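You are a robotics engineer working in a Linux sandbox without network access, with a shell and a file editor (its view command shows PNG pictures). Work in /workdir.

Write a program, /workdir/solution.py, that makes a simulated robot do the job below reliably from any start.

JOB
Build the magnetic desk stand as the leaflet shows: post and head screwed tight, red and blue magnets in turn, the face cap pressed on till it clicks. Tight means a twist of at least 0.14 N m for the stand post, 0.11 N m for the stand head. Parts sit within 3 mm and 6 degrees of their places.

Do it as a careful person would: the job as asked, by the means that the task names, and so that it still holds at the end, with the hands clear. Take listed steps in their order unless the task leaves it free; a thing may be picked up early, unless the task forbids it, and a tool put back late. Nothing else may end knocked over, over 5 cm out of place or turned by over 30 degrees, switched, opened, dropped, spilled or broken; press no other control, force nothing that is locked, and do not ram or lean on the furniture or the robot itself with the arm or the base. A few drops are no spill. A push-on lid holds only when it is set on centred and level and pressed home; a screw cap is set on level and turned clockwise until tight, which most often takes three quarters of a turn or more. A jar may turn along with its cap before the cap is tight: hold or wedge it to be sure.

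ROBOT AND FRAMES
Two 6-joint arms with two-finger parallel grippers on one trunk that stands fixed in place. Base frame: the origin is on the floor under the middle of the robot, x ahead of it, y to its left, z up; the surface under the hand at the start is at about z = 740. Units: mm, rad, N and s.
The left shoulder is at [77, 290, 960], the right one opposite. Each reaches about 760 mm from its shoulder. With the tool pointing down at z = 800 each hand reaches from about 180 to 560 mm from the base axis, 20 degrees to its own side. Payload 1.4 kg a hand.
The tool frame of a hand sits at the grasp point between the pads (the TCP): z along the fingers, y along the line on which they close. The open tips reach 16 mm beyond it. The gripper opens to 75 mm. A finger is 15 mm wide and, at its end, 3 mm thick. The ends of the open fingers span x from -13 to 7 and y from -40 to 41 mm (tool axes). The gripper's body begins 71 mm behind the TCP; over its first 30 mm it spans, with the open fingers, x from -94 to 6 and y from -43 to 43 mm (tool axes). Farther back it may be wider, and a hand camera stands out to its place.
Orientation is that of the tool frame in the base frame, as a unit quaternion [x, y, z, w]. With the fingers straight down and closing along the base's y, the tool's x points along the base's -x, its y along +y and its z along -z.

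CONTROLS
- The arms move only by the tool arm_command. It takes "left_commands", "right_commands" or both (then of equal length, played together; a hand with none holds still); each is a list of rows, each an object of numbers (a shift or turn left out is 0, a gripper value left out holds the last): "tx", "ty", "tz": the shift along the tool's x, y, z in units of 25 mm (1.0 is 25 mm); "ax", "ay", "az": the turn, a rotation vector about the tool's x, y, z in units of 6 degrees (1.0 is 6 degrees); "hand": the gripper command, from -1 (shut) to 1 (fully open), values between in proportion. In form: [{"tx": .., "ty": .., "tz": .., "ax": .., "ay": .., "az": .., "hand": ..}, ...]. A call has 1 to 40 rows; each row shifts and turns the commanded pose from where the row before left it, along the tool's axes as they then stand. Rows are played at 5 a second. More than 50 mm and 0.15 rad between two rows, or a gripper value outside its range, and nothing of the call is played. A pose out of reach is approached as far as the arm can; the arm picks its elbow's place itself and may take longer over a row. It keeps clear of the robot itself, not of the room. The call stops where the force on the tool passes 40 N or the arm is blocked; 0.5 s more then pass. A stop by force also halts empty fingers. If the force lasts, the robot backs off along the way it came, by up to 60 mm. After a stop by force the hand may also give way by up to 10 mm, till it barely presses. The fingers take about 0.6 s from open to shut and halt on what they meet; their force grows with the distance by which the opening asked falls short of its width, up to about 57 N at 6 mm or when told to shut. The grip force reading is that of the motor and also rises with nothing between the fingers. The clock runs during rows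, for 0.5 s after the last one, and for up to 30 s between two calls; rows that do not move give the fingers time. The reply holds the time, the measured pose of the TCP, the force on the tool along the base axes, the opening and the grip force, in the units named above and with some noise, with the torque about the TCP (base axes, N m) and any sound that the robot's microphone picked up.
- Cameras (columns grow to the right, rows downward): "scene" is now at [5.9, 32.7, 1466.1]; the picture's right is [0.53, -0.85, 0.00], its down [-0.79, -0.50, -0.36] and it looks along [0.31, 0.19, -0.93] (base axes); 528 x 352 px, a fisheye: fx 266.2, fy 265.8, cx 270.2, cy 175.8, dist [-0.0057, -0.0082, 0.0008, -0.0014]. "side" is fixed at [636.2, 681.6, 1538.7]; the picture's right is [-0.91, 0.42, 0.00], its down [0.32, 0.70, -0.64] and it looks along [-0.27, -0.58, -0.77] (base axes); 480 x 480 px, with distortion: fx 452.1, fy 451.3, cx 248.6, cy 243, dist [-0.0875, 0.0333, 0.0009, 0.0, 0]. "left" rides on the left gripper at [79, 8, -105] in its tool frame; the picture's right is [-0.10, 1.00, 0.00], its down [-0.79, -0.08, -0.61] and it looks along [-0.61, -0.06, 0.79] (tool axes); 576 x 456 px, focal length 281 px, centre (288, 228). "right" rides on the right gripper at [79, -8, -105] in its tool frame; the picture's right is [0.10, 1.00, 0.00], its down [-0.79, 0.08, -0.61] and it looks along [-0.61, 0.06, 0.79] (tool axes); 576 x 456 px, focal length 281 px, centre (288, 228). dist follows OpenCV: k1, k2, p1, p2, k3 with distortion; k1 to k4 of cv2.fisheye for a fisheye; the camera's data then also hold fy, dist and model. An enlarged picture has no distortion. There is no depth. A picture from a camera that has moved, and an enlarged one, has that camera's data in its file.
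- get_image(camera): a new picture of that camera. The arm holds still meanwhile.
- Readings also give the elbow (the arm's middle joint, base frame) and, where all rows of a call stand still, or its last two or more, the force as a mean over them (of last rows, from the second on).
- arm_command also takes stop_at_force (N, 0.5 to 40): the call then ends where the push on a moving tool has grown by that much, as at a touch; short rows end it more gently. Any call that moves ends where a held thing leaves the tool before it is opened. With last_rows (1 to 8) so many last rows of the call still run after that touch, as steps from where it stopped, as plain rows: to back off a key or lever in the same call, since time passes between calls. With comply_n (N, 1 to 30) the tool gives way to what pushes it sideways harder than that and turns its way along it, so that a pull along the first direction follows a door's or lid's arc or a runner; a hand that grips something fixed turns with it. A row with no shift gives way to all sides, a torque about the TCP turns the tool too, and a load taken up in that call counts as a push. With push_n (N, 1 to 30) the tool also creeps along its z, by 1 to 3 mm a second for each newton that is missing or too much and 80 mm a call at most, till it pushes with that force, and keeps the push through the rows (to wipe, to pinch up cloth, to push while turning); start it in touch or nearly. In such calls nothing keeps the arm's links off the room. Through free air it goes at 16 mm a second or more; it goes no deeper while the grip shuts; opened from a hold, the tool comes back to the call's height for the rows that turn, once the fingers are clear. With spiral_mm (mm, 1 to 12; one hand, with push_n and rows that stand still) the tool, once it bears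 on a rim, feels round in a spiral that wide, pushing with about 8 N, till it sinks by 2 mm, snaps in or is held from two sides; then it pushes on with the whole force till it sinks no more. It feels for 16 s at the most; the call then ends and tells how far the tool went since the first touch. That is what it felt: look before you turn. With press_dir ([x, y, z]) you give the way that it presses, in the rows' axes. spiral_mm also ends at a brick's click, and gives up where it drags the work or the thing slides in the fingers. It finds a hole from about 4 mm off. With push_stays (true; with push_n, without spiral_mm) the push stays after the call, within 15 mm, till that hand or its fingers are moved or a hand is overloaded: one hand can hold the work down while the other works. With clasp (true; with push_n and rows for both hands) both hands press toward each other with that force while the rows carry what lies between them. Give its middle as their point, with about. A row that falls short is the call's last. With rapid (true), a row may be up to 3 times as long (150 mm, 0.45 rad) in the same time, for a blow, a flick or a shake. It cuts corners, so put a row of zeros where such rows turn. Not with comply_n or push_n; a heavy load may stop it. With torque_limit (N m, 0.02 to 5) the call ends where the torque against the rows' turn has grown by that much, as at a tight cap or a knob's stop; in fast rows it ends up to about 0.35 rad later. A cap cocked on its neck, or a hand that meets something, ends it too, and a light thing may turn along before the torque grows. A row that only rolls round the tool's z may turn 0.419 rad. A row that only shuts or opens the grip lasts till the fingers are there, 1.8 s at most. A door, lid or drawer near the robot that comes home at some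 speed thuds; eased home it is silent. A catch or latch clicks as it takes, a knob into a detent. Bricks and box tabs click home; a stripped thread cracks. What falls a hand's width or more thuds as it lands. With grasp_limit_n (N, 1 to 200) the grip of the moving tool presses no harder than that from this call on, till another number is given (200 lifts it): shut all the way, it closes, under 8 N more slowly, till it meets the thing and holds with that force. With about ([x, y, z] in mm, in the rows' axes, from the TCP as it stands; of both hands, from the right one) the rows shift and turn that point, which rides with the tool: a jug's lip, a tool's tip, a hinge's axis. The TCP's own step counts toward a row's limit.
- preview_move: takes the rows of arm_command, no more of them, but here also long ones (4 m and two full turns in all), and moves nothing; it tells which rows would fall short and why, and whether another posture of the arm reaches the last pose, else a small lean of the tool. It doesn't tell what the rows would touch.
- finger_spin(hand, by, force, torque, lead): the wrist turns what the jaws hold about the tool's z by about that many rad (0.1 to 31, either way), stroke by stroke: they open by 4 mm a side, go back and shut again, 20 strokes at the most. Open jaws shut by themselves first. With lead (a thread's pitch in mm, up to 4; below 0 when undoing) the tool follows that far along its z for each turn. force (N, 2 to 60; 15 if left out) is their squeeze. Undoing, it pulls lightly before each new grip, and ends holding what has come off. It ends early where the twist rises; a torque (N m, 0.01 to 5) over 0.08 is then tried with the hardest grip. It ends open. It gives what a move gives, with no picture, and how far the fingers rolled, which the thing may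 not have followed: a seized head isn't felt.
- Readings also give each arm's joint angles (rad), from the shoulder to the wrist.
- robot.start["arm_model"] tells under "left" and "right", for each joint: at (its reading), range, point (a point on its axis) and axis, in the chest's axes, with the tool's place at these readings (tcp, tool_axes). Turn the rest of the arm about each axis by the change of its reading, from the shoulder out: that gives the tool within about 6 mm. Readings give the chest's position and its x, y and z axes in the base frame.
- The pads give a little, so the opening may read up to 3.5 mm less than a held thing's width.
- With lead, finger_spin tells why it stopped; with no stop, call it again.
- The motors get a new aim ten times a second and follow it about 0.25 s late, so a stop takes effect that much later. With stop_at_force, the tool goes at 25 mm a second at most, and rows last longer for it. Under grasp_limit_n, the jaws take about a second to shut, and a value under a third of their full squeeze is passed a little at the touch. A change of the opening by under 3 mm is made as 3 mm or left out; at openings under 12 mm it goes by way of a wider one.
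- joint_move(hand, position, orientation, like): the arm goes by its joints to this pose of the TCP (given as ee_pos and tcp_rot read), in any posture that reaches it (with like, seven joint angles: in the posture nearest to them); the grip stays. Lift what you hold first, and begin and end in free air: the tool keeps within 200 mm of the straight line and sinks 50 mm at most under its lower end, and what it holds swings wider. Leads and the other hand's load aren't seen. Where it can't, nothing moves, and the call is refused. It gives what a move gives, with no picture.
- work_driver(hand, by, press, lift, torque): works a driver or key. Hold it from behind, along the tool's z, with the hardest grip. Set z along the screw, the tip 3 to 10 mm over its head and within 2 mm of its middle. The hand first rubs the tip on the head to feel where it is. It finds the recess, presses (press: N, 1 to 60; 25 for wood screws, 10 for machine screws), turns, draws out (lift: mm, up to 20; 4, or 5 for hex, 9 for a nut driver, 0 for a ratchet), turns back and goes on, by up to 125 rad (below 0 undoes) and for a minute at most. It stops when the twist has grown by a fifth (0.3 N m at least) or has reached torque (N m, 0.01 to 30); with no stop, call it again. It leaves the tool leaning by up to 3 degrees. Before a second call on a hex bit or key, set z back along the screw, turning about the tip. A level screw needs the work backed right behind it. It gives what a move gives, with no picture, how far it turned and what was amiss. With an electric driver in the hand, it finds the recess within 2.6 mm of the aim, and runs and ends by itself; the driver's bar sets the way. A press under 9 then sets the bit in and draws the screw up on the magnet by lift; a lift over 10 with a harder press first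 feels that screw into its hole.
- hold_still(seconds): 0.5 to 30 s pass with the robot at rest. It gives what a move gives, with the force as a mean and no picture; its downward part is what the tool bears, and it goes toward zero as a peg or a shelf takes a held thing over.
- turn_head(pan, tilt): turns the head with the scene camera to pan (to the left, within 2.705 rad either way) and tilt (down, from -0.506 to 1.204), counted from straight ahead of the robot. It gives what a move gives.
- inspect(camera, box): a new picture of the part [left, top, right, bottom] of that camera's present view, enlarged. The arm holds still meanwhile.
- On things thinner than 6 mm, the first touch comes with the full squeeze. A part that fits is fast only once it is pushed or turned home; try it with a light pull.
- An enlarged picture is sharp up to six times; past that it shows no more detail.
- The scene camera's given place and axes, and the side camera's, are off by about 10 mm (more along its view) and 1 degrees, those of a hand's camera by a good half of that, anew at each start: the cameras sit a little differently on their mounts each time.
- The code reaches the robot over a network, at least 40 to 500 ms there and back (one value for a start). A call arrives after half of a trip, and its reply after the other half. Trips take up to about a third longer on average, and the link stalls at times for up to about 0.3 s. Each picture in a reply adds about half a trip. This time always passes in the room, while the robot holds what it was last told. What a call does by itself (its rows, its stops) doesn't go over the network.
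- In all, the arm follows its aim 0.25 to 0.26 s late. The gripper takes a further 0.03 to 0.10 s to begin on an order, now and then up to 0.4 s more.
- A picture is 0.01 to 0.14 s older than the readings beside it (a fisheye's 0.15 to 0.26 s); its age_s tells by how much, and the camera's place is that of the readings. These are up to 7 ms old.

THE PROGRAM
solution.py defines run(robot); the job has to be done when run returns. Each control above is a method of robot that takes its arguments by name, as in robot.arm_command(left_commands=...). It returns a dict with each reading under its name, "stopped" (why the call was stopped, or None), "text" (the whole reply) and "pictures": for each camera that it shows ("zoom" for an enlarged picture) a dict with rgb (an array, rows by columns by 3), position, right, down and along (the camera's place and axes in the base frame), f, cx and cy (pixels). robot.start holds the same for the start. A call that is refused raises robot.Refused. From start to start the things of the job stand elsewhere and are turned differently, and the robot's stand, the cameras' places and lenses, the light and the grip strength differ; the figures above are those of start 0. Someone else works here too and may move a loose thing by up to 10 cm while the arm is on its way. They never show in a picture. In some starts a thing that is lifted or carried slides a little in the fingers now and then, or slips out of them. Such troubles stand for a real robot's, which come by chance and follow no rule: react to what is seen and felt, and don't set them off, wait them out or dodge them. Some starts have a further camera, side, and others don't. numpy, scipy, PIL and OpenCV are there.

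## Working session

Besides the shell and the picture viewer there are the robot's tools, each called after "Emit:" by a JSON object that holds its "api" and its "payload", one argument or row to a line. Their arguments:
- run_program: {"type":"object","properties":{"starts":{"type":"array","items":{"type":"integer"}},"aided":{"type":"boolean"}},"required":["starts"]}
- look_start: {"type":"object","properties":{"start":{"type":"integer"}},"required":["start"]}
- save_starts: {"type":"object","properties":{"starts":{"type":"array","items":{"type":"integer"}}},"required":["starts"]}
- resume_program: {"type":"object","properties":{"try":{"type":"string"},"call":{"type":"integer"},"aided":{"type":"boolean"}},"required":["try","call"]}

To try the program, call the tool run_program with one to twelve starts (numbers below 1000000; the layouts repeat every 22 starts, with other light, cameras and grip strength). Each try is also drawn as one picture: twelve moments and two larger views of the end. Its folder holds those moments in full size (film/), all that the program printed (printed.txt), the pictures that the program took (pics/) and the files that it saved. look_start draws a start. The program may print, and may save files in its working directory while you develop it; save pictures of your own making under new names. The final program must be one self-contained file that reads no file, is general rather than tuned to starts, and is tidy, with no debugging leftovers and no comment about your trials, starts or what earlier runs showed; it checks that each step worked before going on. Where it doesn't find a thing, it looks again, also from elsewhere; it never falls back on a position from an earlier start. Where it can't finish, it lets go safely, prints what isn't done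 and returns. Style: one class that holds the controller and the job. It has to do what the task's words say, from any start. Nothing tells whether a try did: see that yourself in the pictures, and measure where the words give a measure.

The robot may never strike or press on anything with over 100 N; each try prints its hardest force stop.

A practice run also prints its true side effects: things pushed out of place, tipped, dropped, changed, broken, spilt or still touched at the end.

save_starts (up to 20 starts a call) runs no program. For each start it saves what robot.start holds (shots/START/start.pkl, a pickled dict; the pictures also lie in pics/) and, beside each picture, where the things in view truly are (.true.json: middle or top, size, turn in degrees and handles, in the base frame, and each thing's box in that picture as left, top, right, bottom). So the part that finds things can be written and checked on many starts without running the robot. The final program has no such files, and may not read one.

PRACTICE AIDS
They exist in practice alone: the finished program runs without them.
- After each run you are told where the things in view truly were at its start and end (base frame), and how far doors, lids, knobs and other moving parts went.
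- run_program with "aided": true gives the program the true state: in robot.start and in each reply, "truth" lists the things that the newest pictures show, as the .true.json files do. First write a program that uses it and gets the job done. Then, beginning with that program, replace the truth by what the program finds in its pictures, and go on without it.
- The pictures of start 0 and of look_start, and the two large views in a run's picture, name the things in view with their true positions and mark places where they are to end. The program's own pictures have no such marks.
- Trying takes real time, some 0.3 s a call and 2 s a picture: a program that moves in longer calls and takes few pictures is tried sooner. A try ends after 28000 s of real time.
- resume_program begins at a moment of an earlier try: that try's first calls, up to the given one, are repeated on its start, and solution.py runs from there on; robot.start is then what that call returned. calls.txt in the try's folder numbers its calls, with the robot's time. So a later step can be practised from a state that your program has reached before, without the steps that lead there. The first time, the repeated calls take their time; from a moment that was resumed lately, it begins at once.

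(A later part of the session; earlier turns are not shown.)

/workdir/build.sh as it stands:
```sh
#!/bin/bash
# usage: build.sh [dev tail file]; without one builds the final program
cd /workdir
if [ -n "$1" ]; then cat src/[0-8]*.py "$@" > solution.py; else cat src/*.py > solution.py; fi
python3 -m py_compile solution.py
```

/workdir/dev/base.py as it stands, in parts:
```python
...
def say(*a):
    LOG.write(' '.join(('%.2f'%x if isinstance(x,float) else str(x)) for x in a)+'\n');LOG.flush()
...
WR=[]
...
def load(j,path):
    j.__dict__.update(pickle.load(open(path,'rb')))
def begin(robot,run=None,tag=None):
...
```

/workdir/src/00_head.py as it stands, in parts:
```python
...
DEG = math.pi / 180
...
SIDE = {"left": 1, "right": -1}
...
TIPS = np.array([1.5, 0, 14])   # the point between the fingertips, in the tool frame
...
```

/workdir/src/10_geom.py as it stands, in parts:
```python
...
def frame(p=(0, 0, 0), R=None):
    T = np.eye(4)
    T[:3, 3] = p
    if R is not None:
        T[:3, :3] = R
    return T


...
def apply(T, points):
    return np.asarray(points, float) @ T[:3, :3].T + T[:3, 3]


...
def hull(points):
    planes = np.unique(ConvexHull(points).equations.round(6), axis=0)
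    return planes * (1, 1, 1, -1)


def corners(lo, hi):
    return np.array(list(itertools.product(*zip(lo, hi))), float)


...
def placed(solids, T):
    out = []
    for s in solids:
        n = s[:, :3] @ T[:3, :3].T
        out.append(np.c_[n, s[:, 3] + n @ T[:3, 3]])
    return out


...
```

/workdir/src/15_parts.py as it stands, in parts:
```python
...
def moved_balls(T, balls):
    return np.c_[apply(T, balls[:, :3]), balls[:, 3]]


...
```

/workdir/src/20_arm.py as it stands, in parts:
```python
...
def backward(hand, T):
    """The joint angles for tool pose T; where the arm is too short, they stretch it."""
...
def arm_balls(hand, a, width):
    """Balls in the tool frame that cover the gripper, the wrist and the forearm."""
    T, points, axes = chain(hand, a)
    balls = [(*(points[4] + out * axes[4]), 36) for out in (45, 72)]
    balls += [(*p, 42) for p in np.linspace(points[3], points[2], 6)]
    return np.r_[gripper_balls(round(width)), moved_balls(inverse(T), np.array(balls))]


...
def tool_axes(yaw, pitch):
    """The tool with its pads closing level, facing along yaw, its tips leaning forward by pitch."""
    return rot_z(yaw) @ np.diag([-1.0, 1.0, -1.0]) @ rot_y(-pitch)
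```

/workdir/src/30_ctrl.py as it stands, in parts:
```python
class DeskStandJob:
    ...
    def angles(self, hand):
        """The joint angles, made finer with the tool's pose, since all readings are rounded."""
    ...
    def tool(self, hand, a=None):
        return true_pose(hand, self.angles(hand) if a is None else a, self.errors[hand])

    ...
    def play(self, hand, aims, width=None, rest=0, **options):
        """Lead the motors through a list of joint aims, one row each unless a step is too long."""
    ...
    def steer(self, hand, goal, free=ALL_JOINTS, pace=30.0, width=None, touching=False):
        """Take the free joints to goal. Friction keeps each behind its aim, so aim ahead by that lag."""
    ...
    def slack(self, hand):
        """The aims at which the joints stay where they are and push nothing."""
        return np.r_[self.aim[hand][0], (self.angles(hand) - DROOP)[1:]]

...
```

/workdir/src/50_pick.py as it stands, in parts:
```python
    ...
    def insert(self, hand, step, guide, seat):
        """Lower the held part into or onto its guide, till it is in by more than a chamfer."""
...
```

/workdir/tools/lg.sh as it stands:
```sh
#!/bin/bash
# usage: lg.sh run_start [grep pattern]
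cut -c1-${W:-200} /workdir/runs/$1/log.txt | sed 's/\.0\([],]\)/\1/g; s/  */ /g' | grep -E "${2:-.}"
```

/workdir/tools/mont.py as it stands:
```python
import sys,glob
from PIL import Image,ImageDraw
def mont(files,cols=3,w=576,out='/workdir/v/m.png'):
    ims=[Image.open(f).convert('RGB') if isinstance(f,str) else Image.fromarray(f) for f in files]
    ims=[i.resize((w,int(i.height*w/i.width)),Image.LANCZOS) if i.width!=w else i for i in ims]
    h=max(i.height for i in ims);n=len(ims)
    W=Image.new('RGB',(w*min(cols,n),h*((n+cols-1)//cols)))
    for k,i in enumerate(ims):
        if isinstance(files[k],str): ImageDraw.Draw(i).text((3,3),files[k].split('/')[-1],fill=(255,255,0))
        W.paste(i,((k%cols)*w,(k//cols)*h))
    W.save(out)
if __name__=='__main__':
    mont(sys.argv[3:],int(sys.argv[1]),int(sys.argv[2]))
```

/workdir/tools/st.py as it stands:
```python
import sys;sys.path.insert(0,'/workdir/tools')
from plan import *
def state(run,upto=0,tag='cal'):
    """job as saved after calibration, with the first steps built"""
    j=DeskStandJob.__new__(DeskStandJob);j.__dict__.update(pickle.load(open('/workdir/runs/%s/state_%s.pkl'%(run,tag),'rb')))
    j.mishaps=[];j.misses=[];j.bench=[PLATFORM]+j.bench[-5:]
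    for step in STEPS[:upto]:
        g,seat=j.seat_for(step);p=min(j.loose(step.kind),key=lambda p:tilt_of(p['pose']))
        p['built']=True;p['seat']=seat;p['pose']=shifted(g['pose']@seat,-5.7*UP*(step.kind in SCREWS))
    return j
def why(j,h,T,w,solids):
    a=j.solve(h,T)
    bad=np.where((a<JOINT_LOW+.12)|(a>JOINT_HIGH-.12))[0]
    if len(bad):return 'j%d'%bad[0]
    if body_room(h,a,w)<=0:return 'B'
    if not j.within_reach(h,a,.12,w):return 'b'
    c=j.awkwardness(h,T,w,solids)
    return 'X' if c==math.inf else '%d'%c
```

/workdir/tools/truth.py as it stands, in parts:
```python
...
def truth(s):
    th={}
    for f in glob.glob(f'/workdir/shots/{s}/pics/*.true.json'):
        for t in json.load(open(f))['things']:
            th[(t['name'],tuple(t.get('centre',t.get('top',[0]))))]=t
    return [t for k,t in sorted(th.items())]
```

```bash
cd /workdir && python3 tools/mont.py 3 600 runs/041_start78/v/135.jpg runs/041_start78/v/136.jpg runs/041_start78/v/001.jpg; ls shots/12 shots/12/pics start0/pics 2>&1 | head -30
```

```text
shots/12:
pics
start.pkl

shots/12/pics:
000_left.json
000_left.png
000_left.true.json
000_right.json
000_right.png
000_right.true.json
000_scene.json
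000_scene.png
000_scene.true.json
000_side.json
000_side.png
000_side.true.json

start0/pics:
000_left.json
000_left.png
000_right.json
000_right.png
000_scene.json
000_scene.png
000_side.json
000_side.png
```

```bash
cd /workdir && cat > /tmp/p.py <<'EOF'
import json,cv2,numpy as np
ims=[]
for d in('start0/pics','shots/12/pics'):
    c=json.load(open(d+'/000_side.json'));im=cv2.imread(d+'/000_side.png')
    R=np.array([c['right'],c['down'],c['along']]);K=np.array([[c['f'],0,c['cx']],[0,c.get('fy',c['f']),c['cy']],[0,0,1]])
    big=cv2.resize(im,None,fx=2,fy=2,interpolation=cv2.INTER_CUBIC)
    for (x,z),col in(((165,860),(0,0,255)),((165,800),(0,255,0))):
        P=np.array([(x,y,z) for y in range(-480,481,40)],float)
        q=(P-c['position'])@R.T
        px=cv2.projectPoints(q,np.zeros(3),np.zeros(3),K,np.array(c.get('dist',[0]*5),float))[0][:,0]
        for p in px:cv2.circle(big,tuple((p*2).astype(int)),2,col,-1)
    ims.append(big[:,:900])
cv2.imwrite('v/m.png',np.hstack(ims))
EOF
python3 /tmp/p.py; cat tools/allplan.py
```

```text
import sys;sys.path.insert(0,'/workdir/tools')
from st import *
for run in sys.argv[1:]:
    j=state(run,6);j.misses=[];out=[];t0=time.time()
    for step in STEPS[6:]:
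        g,seat=j.seat_for(step);ws=[j.plan(p,g['pose']@seat) for p in j.loose(step.kind)]
        if not ws:out.append('MISSING');continue
        w=min(ws,key=lambda w:w.cost);p=w.part
        out.append('%s%.0f'%(step.kind[0],w.cost)+(str((p['pose'][:2,3]-j.foot['pose'][:2,3]).astype(int))+'t%d'%(tilt_of(p['pose'])/DEG) if w.cost>35 else ''))
        p['built']=True;p['seat']=seat;p['pose']=g['pose']@seat
    print(run,' '.join(out),'%.0fs'%(time.time()-t0),flush=True)
```

View /workdir/v/m.png

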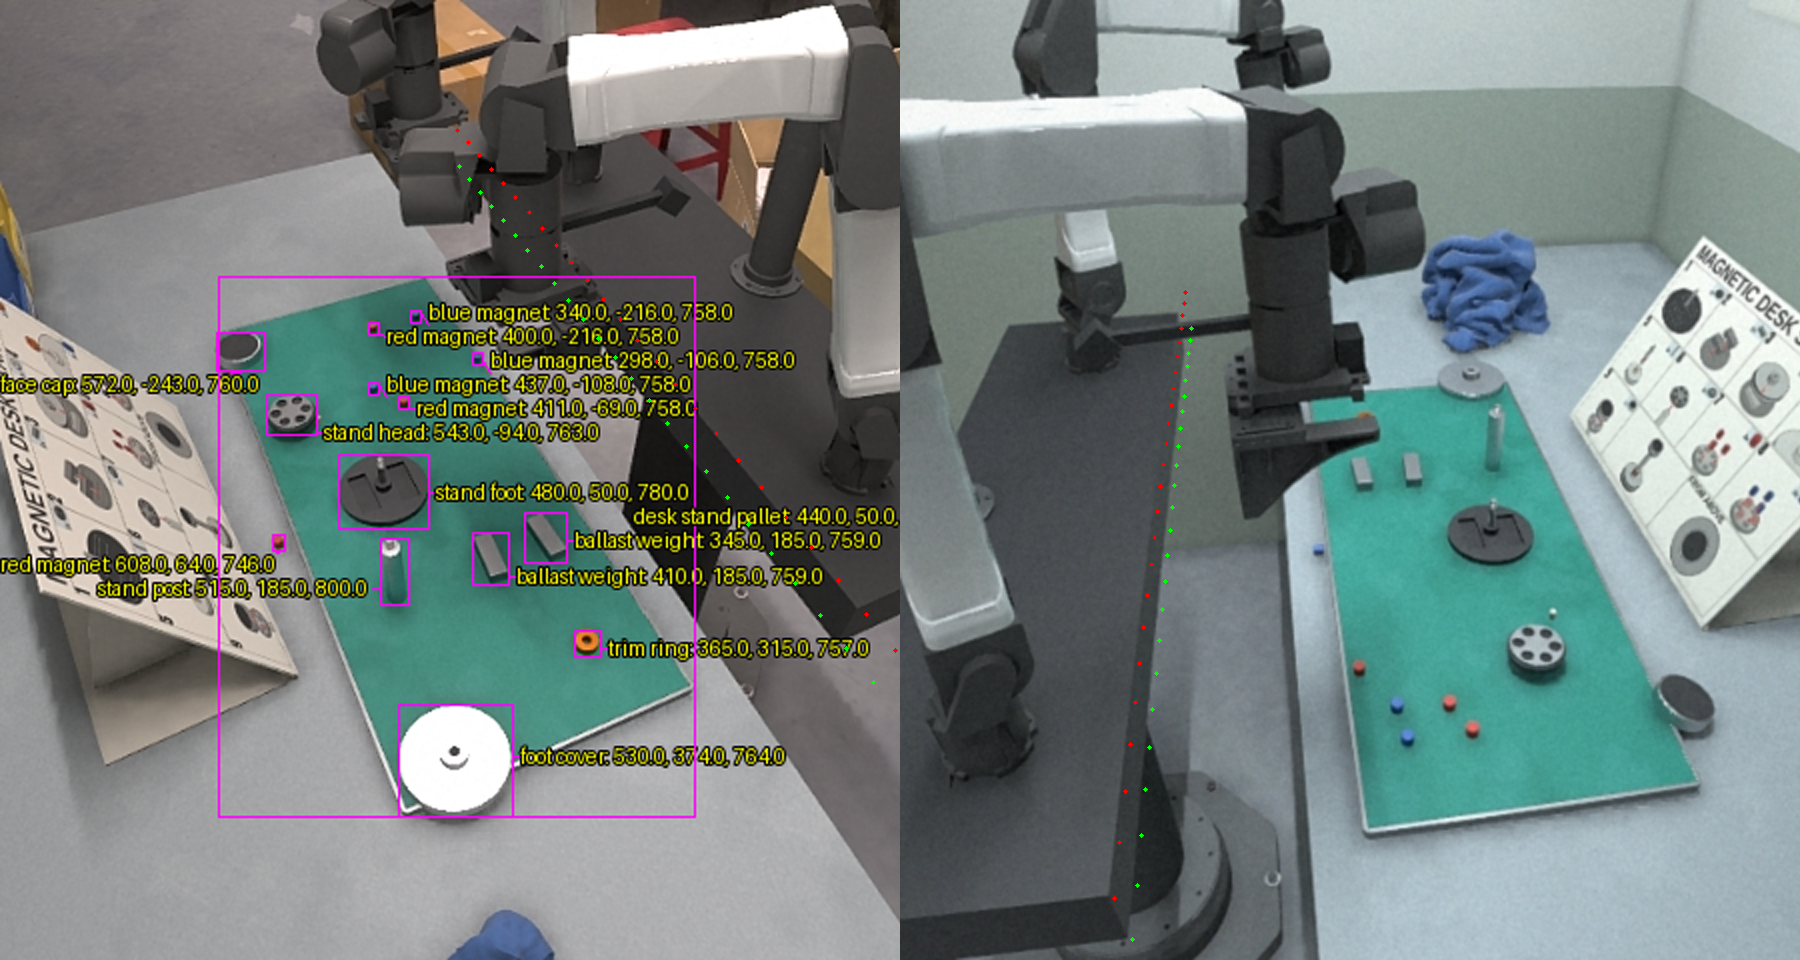

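```bash
cd /workdir && cat > /tmp/g2.py <<'EOF'
import sys;sys.path.insert(0,'/workdir/tools')
from st import *
for d in sorted(glob.glob('runs/03[6-9]_*')+glob.glob('runs/04*')):
    run=d[5:];s=int(run.split('start')[1])
    try:j=state(run);WR=pickle.load(open(d+'/wr.pkl','rb'))
    except Exception as e:continue
    T=frame((260,0,780),tool_axes(0,0))
    ah=[(j.tool(h,backward(h,T))-T)[0,3] for h in SIDE]
    tr=[t for t in truth(s%22) if 'pallet' in t['name']][0]['centre']
    off=j.pallet[0,3]-tr[0]
    P=placed([hull(corners((-165,-480,800),(165,480,860)))],frame((off,0,0)))[0]
    best={'cam':(99,),'rest':(99,)}
    for n,(h,aim,a,F,M,k) in enumerate(WR):
        if n<70:continue
        own=arm_balls(h,a,40);b=moved_balls(j.tool(h,a),own)
        g=(P[:,:3]@b[:,:3].T-P[:,3:]).max(0)-b[:,3]
        for key,m in(('cam',own[:,0]>70),('rest',own[:,0]<=70)):
            i=np.argmin(np.where(m,g,999))
            if g[i]<best[key][0]:best[key]=(round(g[i]),n,own[i].round().astype(int).tolist(),int(b[i,2]))
    print(run[:3],s,s%22,'off %.0f err %.0f'%(off,np.mean(ah)-off),best['cam'][:2],best['cam'][3:],best['rest'])
EOF
python3 /tmp/g2.py
```

```text
036 10 10 off -2 err 8 (12, 551) (887,) (14, 619, [7, -42, -45, 4], 843)
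036 24 2 off -5 err 4 (16, 301) (892,) (17, 301, [55, 8, -116, 16], 892)
036 27 5 off 10 err 4 (2, 562) (878,) (6, 565, [55, 8, -116, 16], 881)
036 36 14 off -6 err 5 (6, 669) (881,) (17, 668, [55, -8, -116, 16], 883)
036 37 15 off 1 err -3 (-1, 626) (870,) (13, 645, [55, -8, -116, 16], 886)
037 28 6 off -8 err -0 (46, 736) (861,) (45, 881, [-46, -17, -238, 42], 910)
037 30 8 off 31 err 5 (19, 85) (894,) (41, 599, [55, -8, -116, 16], 902)
037 33 11 off 21 err -1 (12, 99) (887,) (24, 602, [55, -8, -116, 16], 883)
037 35 13 off -11 err 3 (80, 679) (810,) (68, 680, [-44, 1, -240, 42], 969)
037 38 16 off -13 err 6 (13, 552) (888,) (19, 573, [55, -8, -116, 16], 895)
038 25 3 off 7 err 1 (40, 93) (911,) (62, 661, [55, -8, -116, 16], 869)
038 26 4 off -5 err 4 (47, 78) (898,) (65, 89, [55, -8, -116, 16], 940)
038 31 9 off 0 err 2 (12, 113) (888,) (21, 687, [-6, -36, -117, 12], 888)
038 39 17 off -0 err 3 (5, 79) (873,) (18, 630, [-6, 36, -99, 12], 884)
038 45 1 off 6 err 4 (48, 87) (921,) (73, 87, [55, 8, -116, 16], 934)
039 40 18 off 15 err 1 (4, 694) (869,) (18, 628, [7, -45, -58, 4], 854)
039 41 19 off -10 err -2 (31, 676) (881,) (49, 676, [55, -8, -116, 16], 896)
039 42 20 off 9 err 3 (72, 708) (846,) (87, 708, [55, 8, -116, 16], 867)
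039 43 21 off -4 err -1 (51, 621) (848,) (67, 621, [55, 8, -116, 16], 869)
039 48 4 off 0 err 4 (48, 84) (921,) (68, 565, [55, -8, -116, 16], 892)
039 53 9 off 2 err 3 (11, 722) (880,) (24, 722, [55, -8, -116, 16], 893)
040 34 12 off 35 err -2 (33, 330) (904,) (52, 238, [-44, 0, -195, 33], 940)
040 44 0 off 23 err 2 (48, 803) (870,) (51, 760, [-78, 36, -117, 12], 837)
040 49 5 off -13 err 3 (7, 640) (867,) (6, 640, [7, 45, -58, 4], 840)
040 55 11 off -27 err -1 (8, 596) (869,) (19, 596, [55, -8, -116, 16], 886)
040 56 12 off 14 err -3 (0, 753) (784,) (11, 752, [55, 8, -116, 16], 809)
040 59 15 off -5 err -3 (25, 142) (884,) (35, 267, [55, -8, -116, 16], 866)
041 66 0 off 3 err 2 (51, 78) (920,) (64, 644, [55, -8, -116, 16], 895)
041 67 1 off -20 err 4 (54, 77) (906,) (74, 86, [55, 8, -116, 16], 950)
041 68 2 off 12 err 3 (11, 348) (886,) (14, 348, [55, 8, -116, 16], 889)
041 71 5 off -14 err 3 (13, 588) (856,) (4, 607, [-70, 45, -58, 4], 840)
041 72 6 off -0 err 1 (40, 618) (855,) (48, 714, [-44, 0, -195, 33], 915)
041 78 12 off -2 err -2 (1, 629) (783,) (10, 628, [55, -8, -116, 16], 808)
041 80 14 off -13 err 4 (9, 695) (884,) (21, 687, [55, -8, -116, 16], 886)
041 81 15 off 15 err -4 (3, 696) (878,) (16, 694, [55, -8, -116, 16], 882)
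```

```bash
cd /workdir && W=170 tools/lg.sh 041_start72 'PICK (red|blue)|TROUBLE|SETDOWN|BUILT (8|9|10|11)| see v1|STOCK|release|steer miss' | sed -n '/PICK red/,$p' | cut -c1-170 | tail -n +8 | head -120
```

```text
 see v109 red 0.76 [ 498.03 -178.69 752.06] tilt 0.10
PICK red left cost 23.67 pitch 40 lean 0 at [ 500. -177. 752.] calls 14 open 10.70 grasp [10.28 0. 23.32] # 714
 release red z 148.0 [-1.9, 0.9, 0.7]
 see v114 red 0.80 [385.95 145.91 746.1 ] tilt 90.00
 see v115 red 0.61 [386.94 147.26 746.22] tilt 90.00
PICK red left cost 32.37 pitch -45 lean 12 at [386. 145. 746.] calls 19 open 10.70 grasp [-4.14 -0. 22.26] # 750
 release red z -0.6 [-0.5, 1, 1.2]
SETDOWN left [459.98 309.11 753.22] # 759
 see v117 red 0.77 red 0.76 [463.54 305.17 751.87] tilt 0.02
 see v118 red 0.72 [463.34 305.38 751.93] tilt 0.09
PICK red left cost 14.95 pitch 35 lean 0 at [461. 307. 752.] calls 10 open 10.70 grasp [ 8.02 -0. 23.05] # 773
 release red z 147.9 [-2.9, 1.6, 1.8]
BUILT 8 red # 789
 see v124 red 0.75 red 0.36 [ 439.48 -176.97 751.87] tilt 0.03
 see v125 red 0.70 [ 439.14 -176.62 751.88] tilt 0.05
PICK blue left cost 35.22 pitch 35 lean 0 at [ 440. -177. 752.] calls 8 open 10.80 grasp [ 8.22 -0. 23.67] # 800
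 release blue z 147.8 [-4.1, 1.8, 1.5]
BUILT 9 blue # 821
 steer miss [ 1.03 -2.16 2.1 -0.82 0.68 -0.18] at [ 0.32 0.82 0.82 0.77 0.03 -0.06] # 824
 see v131 red 0.71 [ 675.57 -105.08 751.6 ] tilt 0.03
 see v132 red 0.65 [ 675.17 -104.56 751.64] tilt 0.08
PICK blue right cost 26.19 pitch 45 lean 0 at [ 675. -103. 752.] calls 13 open 10.70 grasp [10.38 0. 21.44] # 839
 release blue z 4.4 [-0.9, -0.3, 0.9]
SETDOWN right [459.91 208.99 752. ] # 848
 see v134 red 0.25 red 0.75 [458.68 219.09 757.98] tilt 90.00
 see v135 red 0.83 red 0.83 [389.25 33.95 746.18] tilt 90.00
 see v136 red 0.72 [389.96 34.57 746.3 ] tilt 90.00
PICK blue left cost 30.25 pitch -40 lean 12 at [389. 34. 746.] calls 17 open 10.80 grasp [-3.38 -0. 23.23] # 873
 release blue z -0.4 [-2.5, 1.2, 1]
SETDOWN left [459.96 309.1 753.22] # 882
 see v138 red 0.76 red 0.76 [463.37 306.67 751.89] tilt 0.02
 see v139 red 0.68 [462.98 306.61 751.89] tilt 0.08
PICK blue left cost 26.07 pitch 35 lean 0 at [461. 308. 752.] calls 11 open 10.70 grasp [ 8.13 -0. 23.31] # 897
 release blue z 147.7 [-5.1, 2.9, 1.6]
BUILT 10 blue # 916
 see v145 red 0.74 red 0.39 [459.37 219.02 757.38] tilt 90.00
 see v146 red 0.64 [459.18 218.91 757.52] tilt 90.00
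PICK blue left cost 17.78 pitch 90 lean 90 at [459. 219. 758.] calls 8 open 10.70 grasp [ 7.63 0. 12.87] # 927
 release blue z 4.8 [-1.8, -1, 1.3]
SETDOWN left [458.94 323.09 757.96] # 934
 see v148 red 0.64 [459.82 321.22 757.81] tilt 90.00
 see v149 red 0.69 [459.97 322.01 757.47] tilt 90.00
PICK blue left cost 18.12 pitch 0 lean 90 at [460. 324. 758.] calls 12 open 11.10 grasp [ 0.03 -0. 18.61] # 948
 steer miss [-0.21 1.49 -2.81 1.67 0.66 0.32] at [ 0.08 1.41 0.45 1.44 -1.2 1.26] # 950
 steer miss [ -0.16 -10.67 -0.05 -2.05 0.69 -2.2 ] at [ 0.08 1.66 0.45 1.5 -1.2 1.26] # 951
TROUBLE the blue is not seen in the hand v150 red 0.23
TROUBLE the arm did not get there: stopped in row 11 (left hand): the force on the tool passed its limit at 42 N (the readings are from after the stop); the commanded pos
 steer miss [ 0.01 -1.64 -0. -4.34 -0. 0.3 ] at [ 0.08 1.46 0.45 1.5 -1.2 1.16] # 954
 steer miss [ 0.39 0.29 1.87 -1.2 0.11 0.76] at [-0.11 1. 1.01 1.33 0.01 -0.01] # 955
TROUBLE the blue is not seen in the hand v151 red 0.23
 release blue z -1.2 [-1.2, 1, 1.6]
SETDOWN left [459.95 248.99 752. ] # 962
STOCK v153 cap(710,-201)t14 blue(450,245)t89 # 971
 see v154 red 0.64 [450.52 247.1 757.55] tilt 90.00
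 see v155 red 0.65 [450.2 246.78 757.53] tilt 90.00
PICK blue left cost 15.52 pitch 0 lean 90 at [450. 245. 758.] calls 12 open 11.10 grasp [-2.94 -0. 9.14] # 986
 release blue z 12.5 [-10.7, -3.8, 17.8]
SETDOWN left [459.03 343.08 757.88] # 995
 see v157 red 0.74 red 0.56 [465.69 345.92 758.21] tilt 90.00
 see v158 red 0.84 [479.69 340.81 758.42] tilt 90.00
 see v159 red 0.62 [480.59 342.3 758.45] tilt 90.00
TROUBLE the hand cannot be lined up v159 red 0.62
STOCK v161 cap(710,-201)t14 blue(466,343)t89 # 1033
 see v162 red 0.84 [479.44 342.2 758.24] tilt 90.00
 see v163 red 0.64 [480. 343.66 758.38] tilt 90.00
TROUBLE the hand cannot be lined up v163 red 0.64
STOCK v165 cap(710,-201)t14 blue(466,343)t90 # 1066
 see v166 red 0.83 [479.11 342.53 758.13] tilt 90.00
 see v167 red 0.63 [479.56 343.36 758.33] tilt 90.00
TROUBLE the hand cannot be lined up v167 red 0.63
STOCK v169 cap(710,-201)t14 blue(466,343)t90 # 1096
 see v170 red 0.74 [466.53 346.94 757.41] tilt 90.00
 see v171 red 0.67 [466.51 344.53 757.62] tilt 90.00
PICK blue left cost 30.15 pitch 90 lean 90 at [466. 344. 758.] calls 10 open 10.70 grasp [ 7.17 0. 13.05] # 1109
 release blue z 4.7 [-1.9, 0, 3.1]
SETDOWN left [433.86 169.02 757.88] # 1116
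 see v173 red 0.85 [450.19 165.99 758.22] tilt 90.00
 see v174 red 0.62 [450.93 165.98 758.4 ] tilt 90.00
PICK blue left cost 34.13 pitch -40 lean 12 at [450. 167. 758.] calls 19 open 10.70 grasp [-3.46 -0. 22.7 ] # 1139
 release blue z -1.2 [-1.5, 0.4, 0.9]
SETDOWN left [459.96 309.1 753.22] # 1148
 see v176 red 0.78 red 0.35 [464.84 306.2 751.85] tilt 0.03
 see v177 red 0.73 [465.15 306.28 751.98] tilt 0.10
PICK blue left cost 34.14 pitch 35 lean 0 at [463. 307. 752.] calls 13 open 10.70 grasp [ 8.85 -0. 23.11] # 1165
 release blue z 148.3 [-2.9, 0.1, 0.8]
BUILT 11 blue # 1180
TROUBLE no hand can look there v181 stand 0.56 head 0.76 red 0.76
STOCK v183 cap(710,-201)t14 # 1191
 see v190 cap 0.68 [ 714.11 -199.37 747.6 ] tilt 13.61
 see v191 cap 0.63 [ 715.47 -199.05 748.42] tilt 12.81
 release cap z -1.3 [-1.3, -1.4, 3.6]
SETDOWN right [439.62 -30.99 752. ] # 1230
 see v193 cap 0.77 [434.95 -23.81 751.57] tilt 0.16
 see v194 cap 0.67 [433.37 -26.1 751.63] tilt 0.21
 release cap z 148.9 [-4.6, 1.4, -0.5]
```

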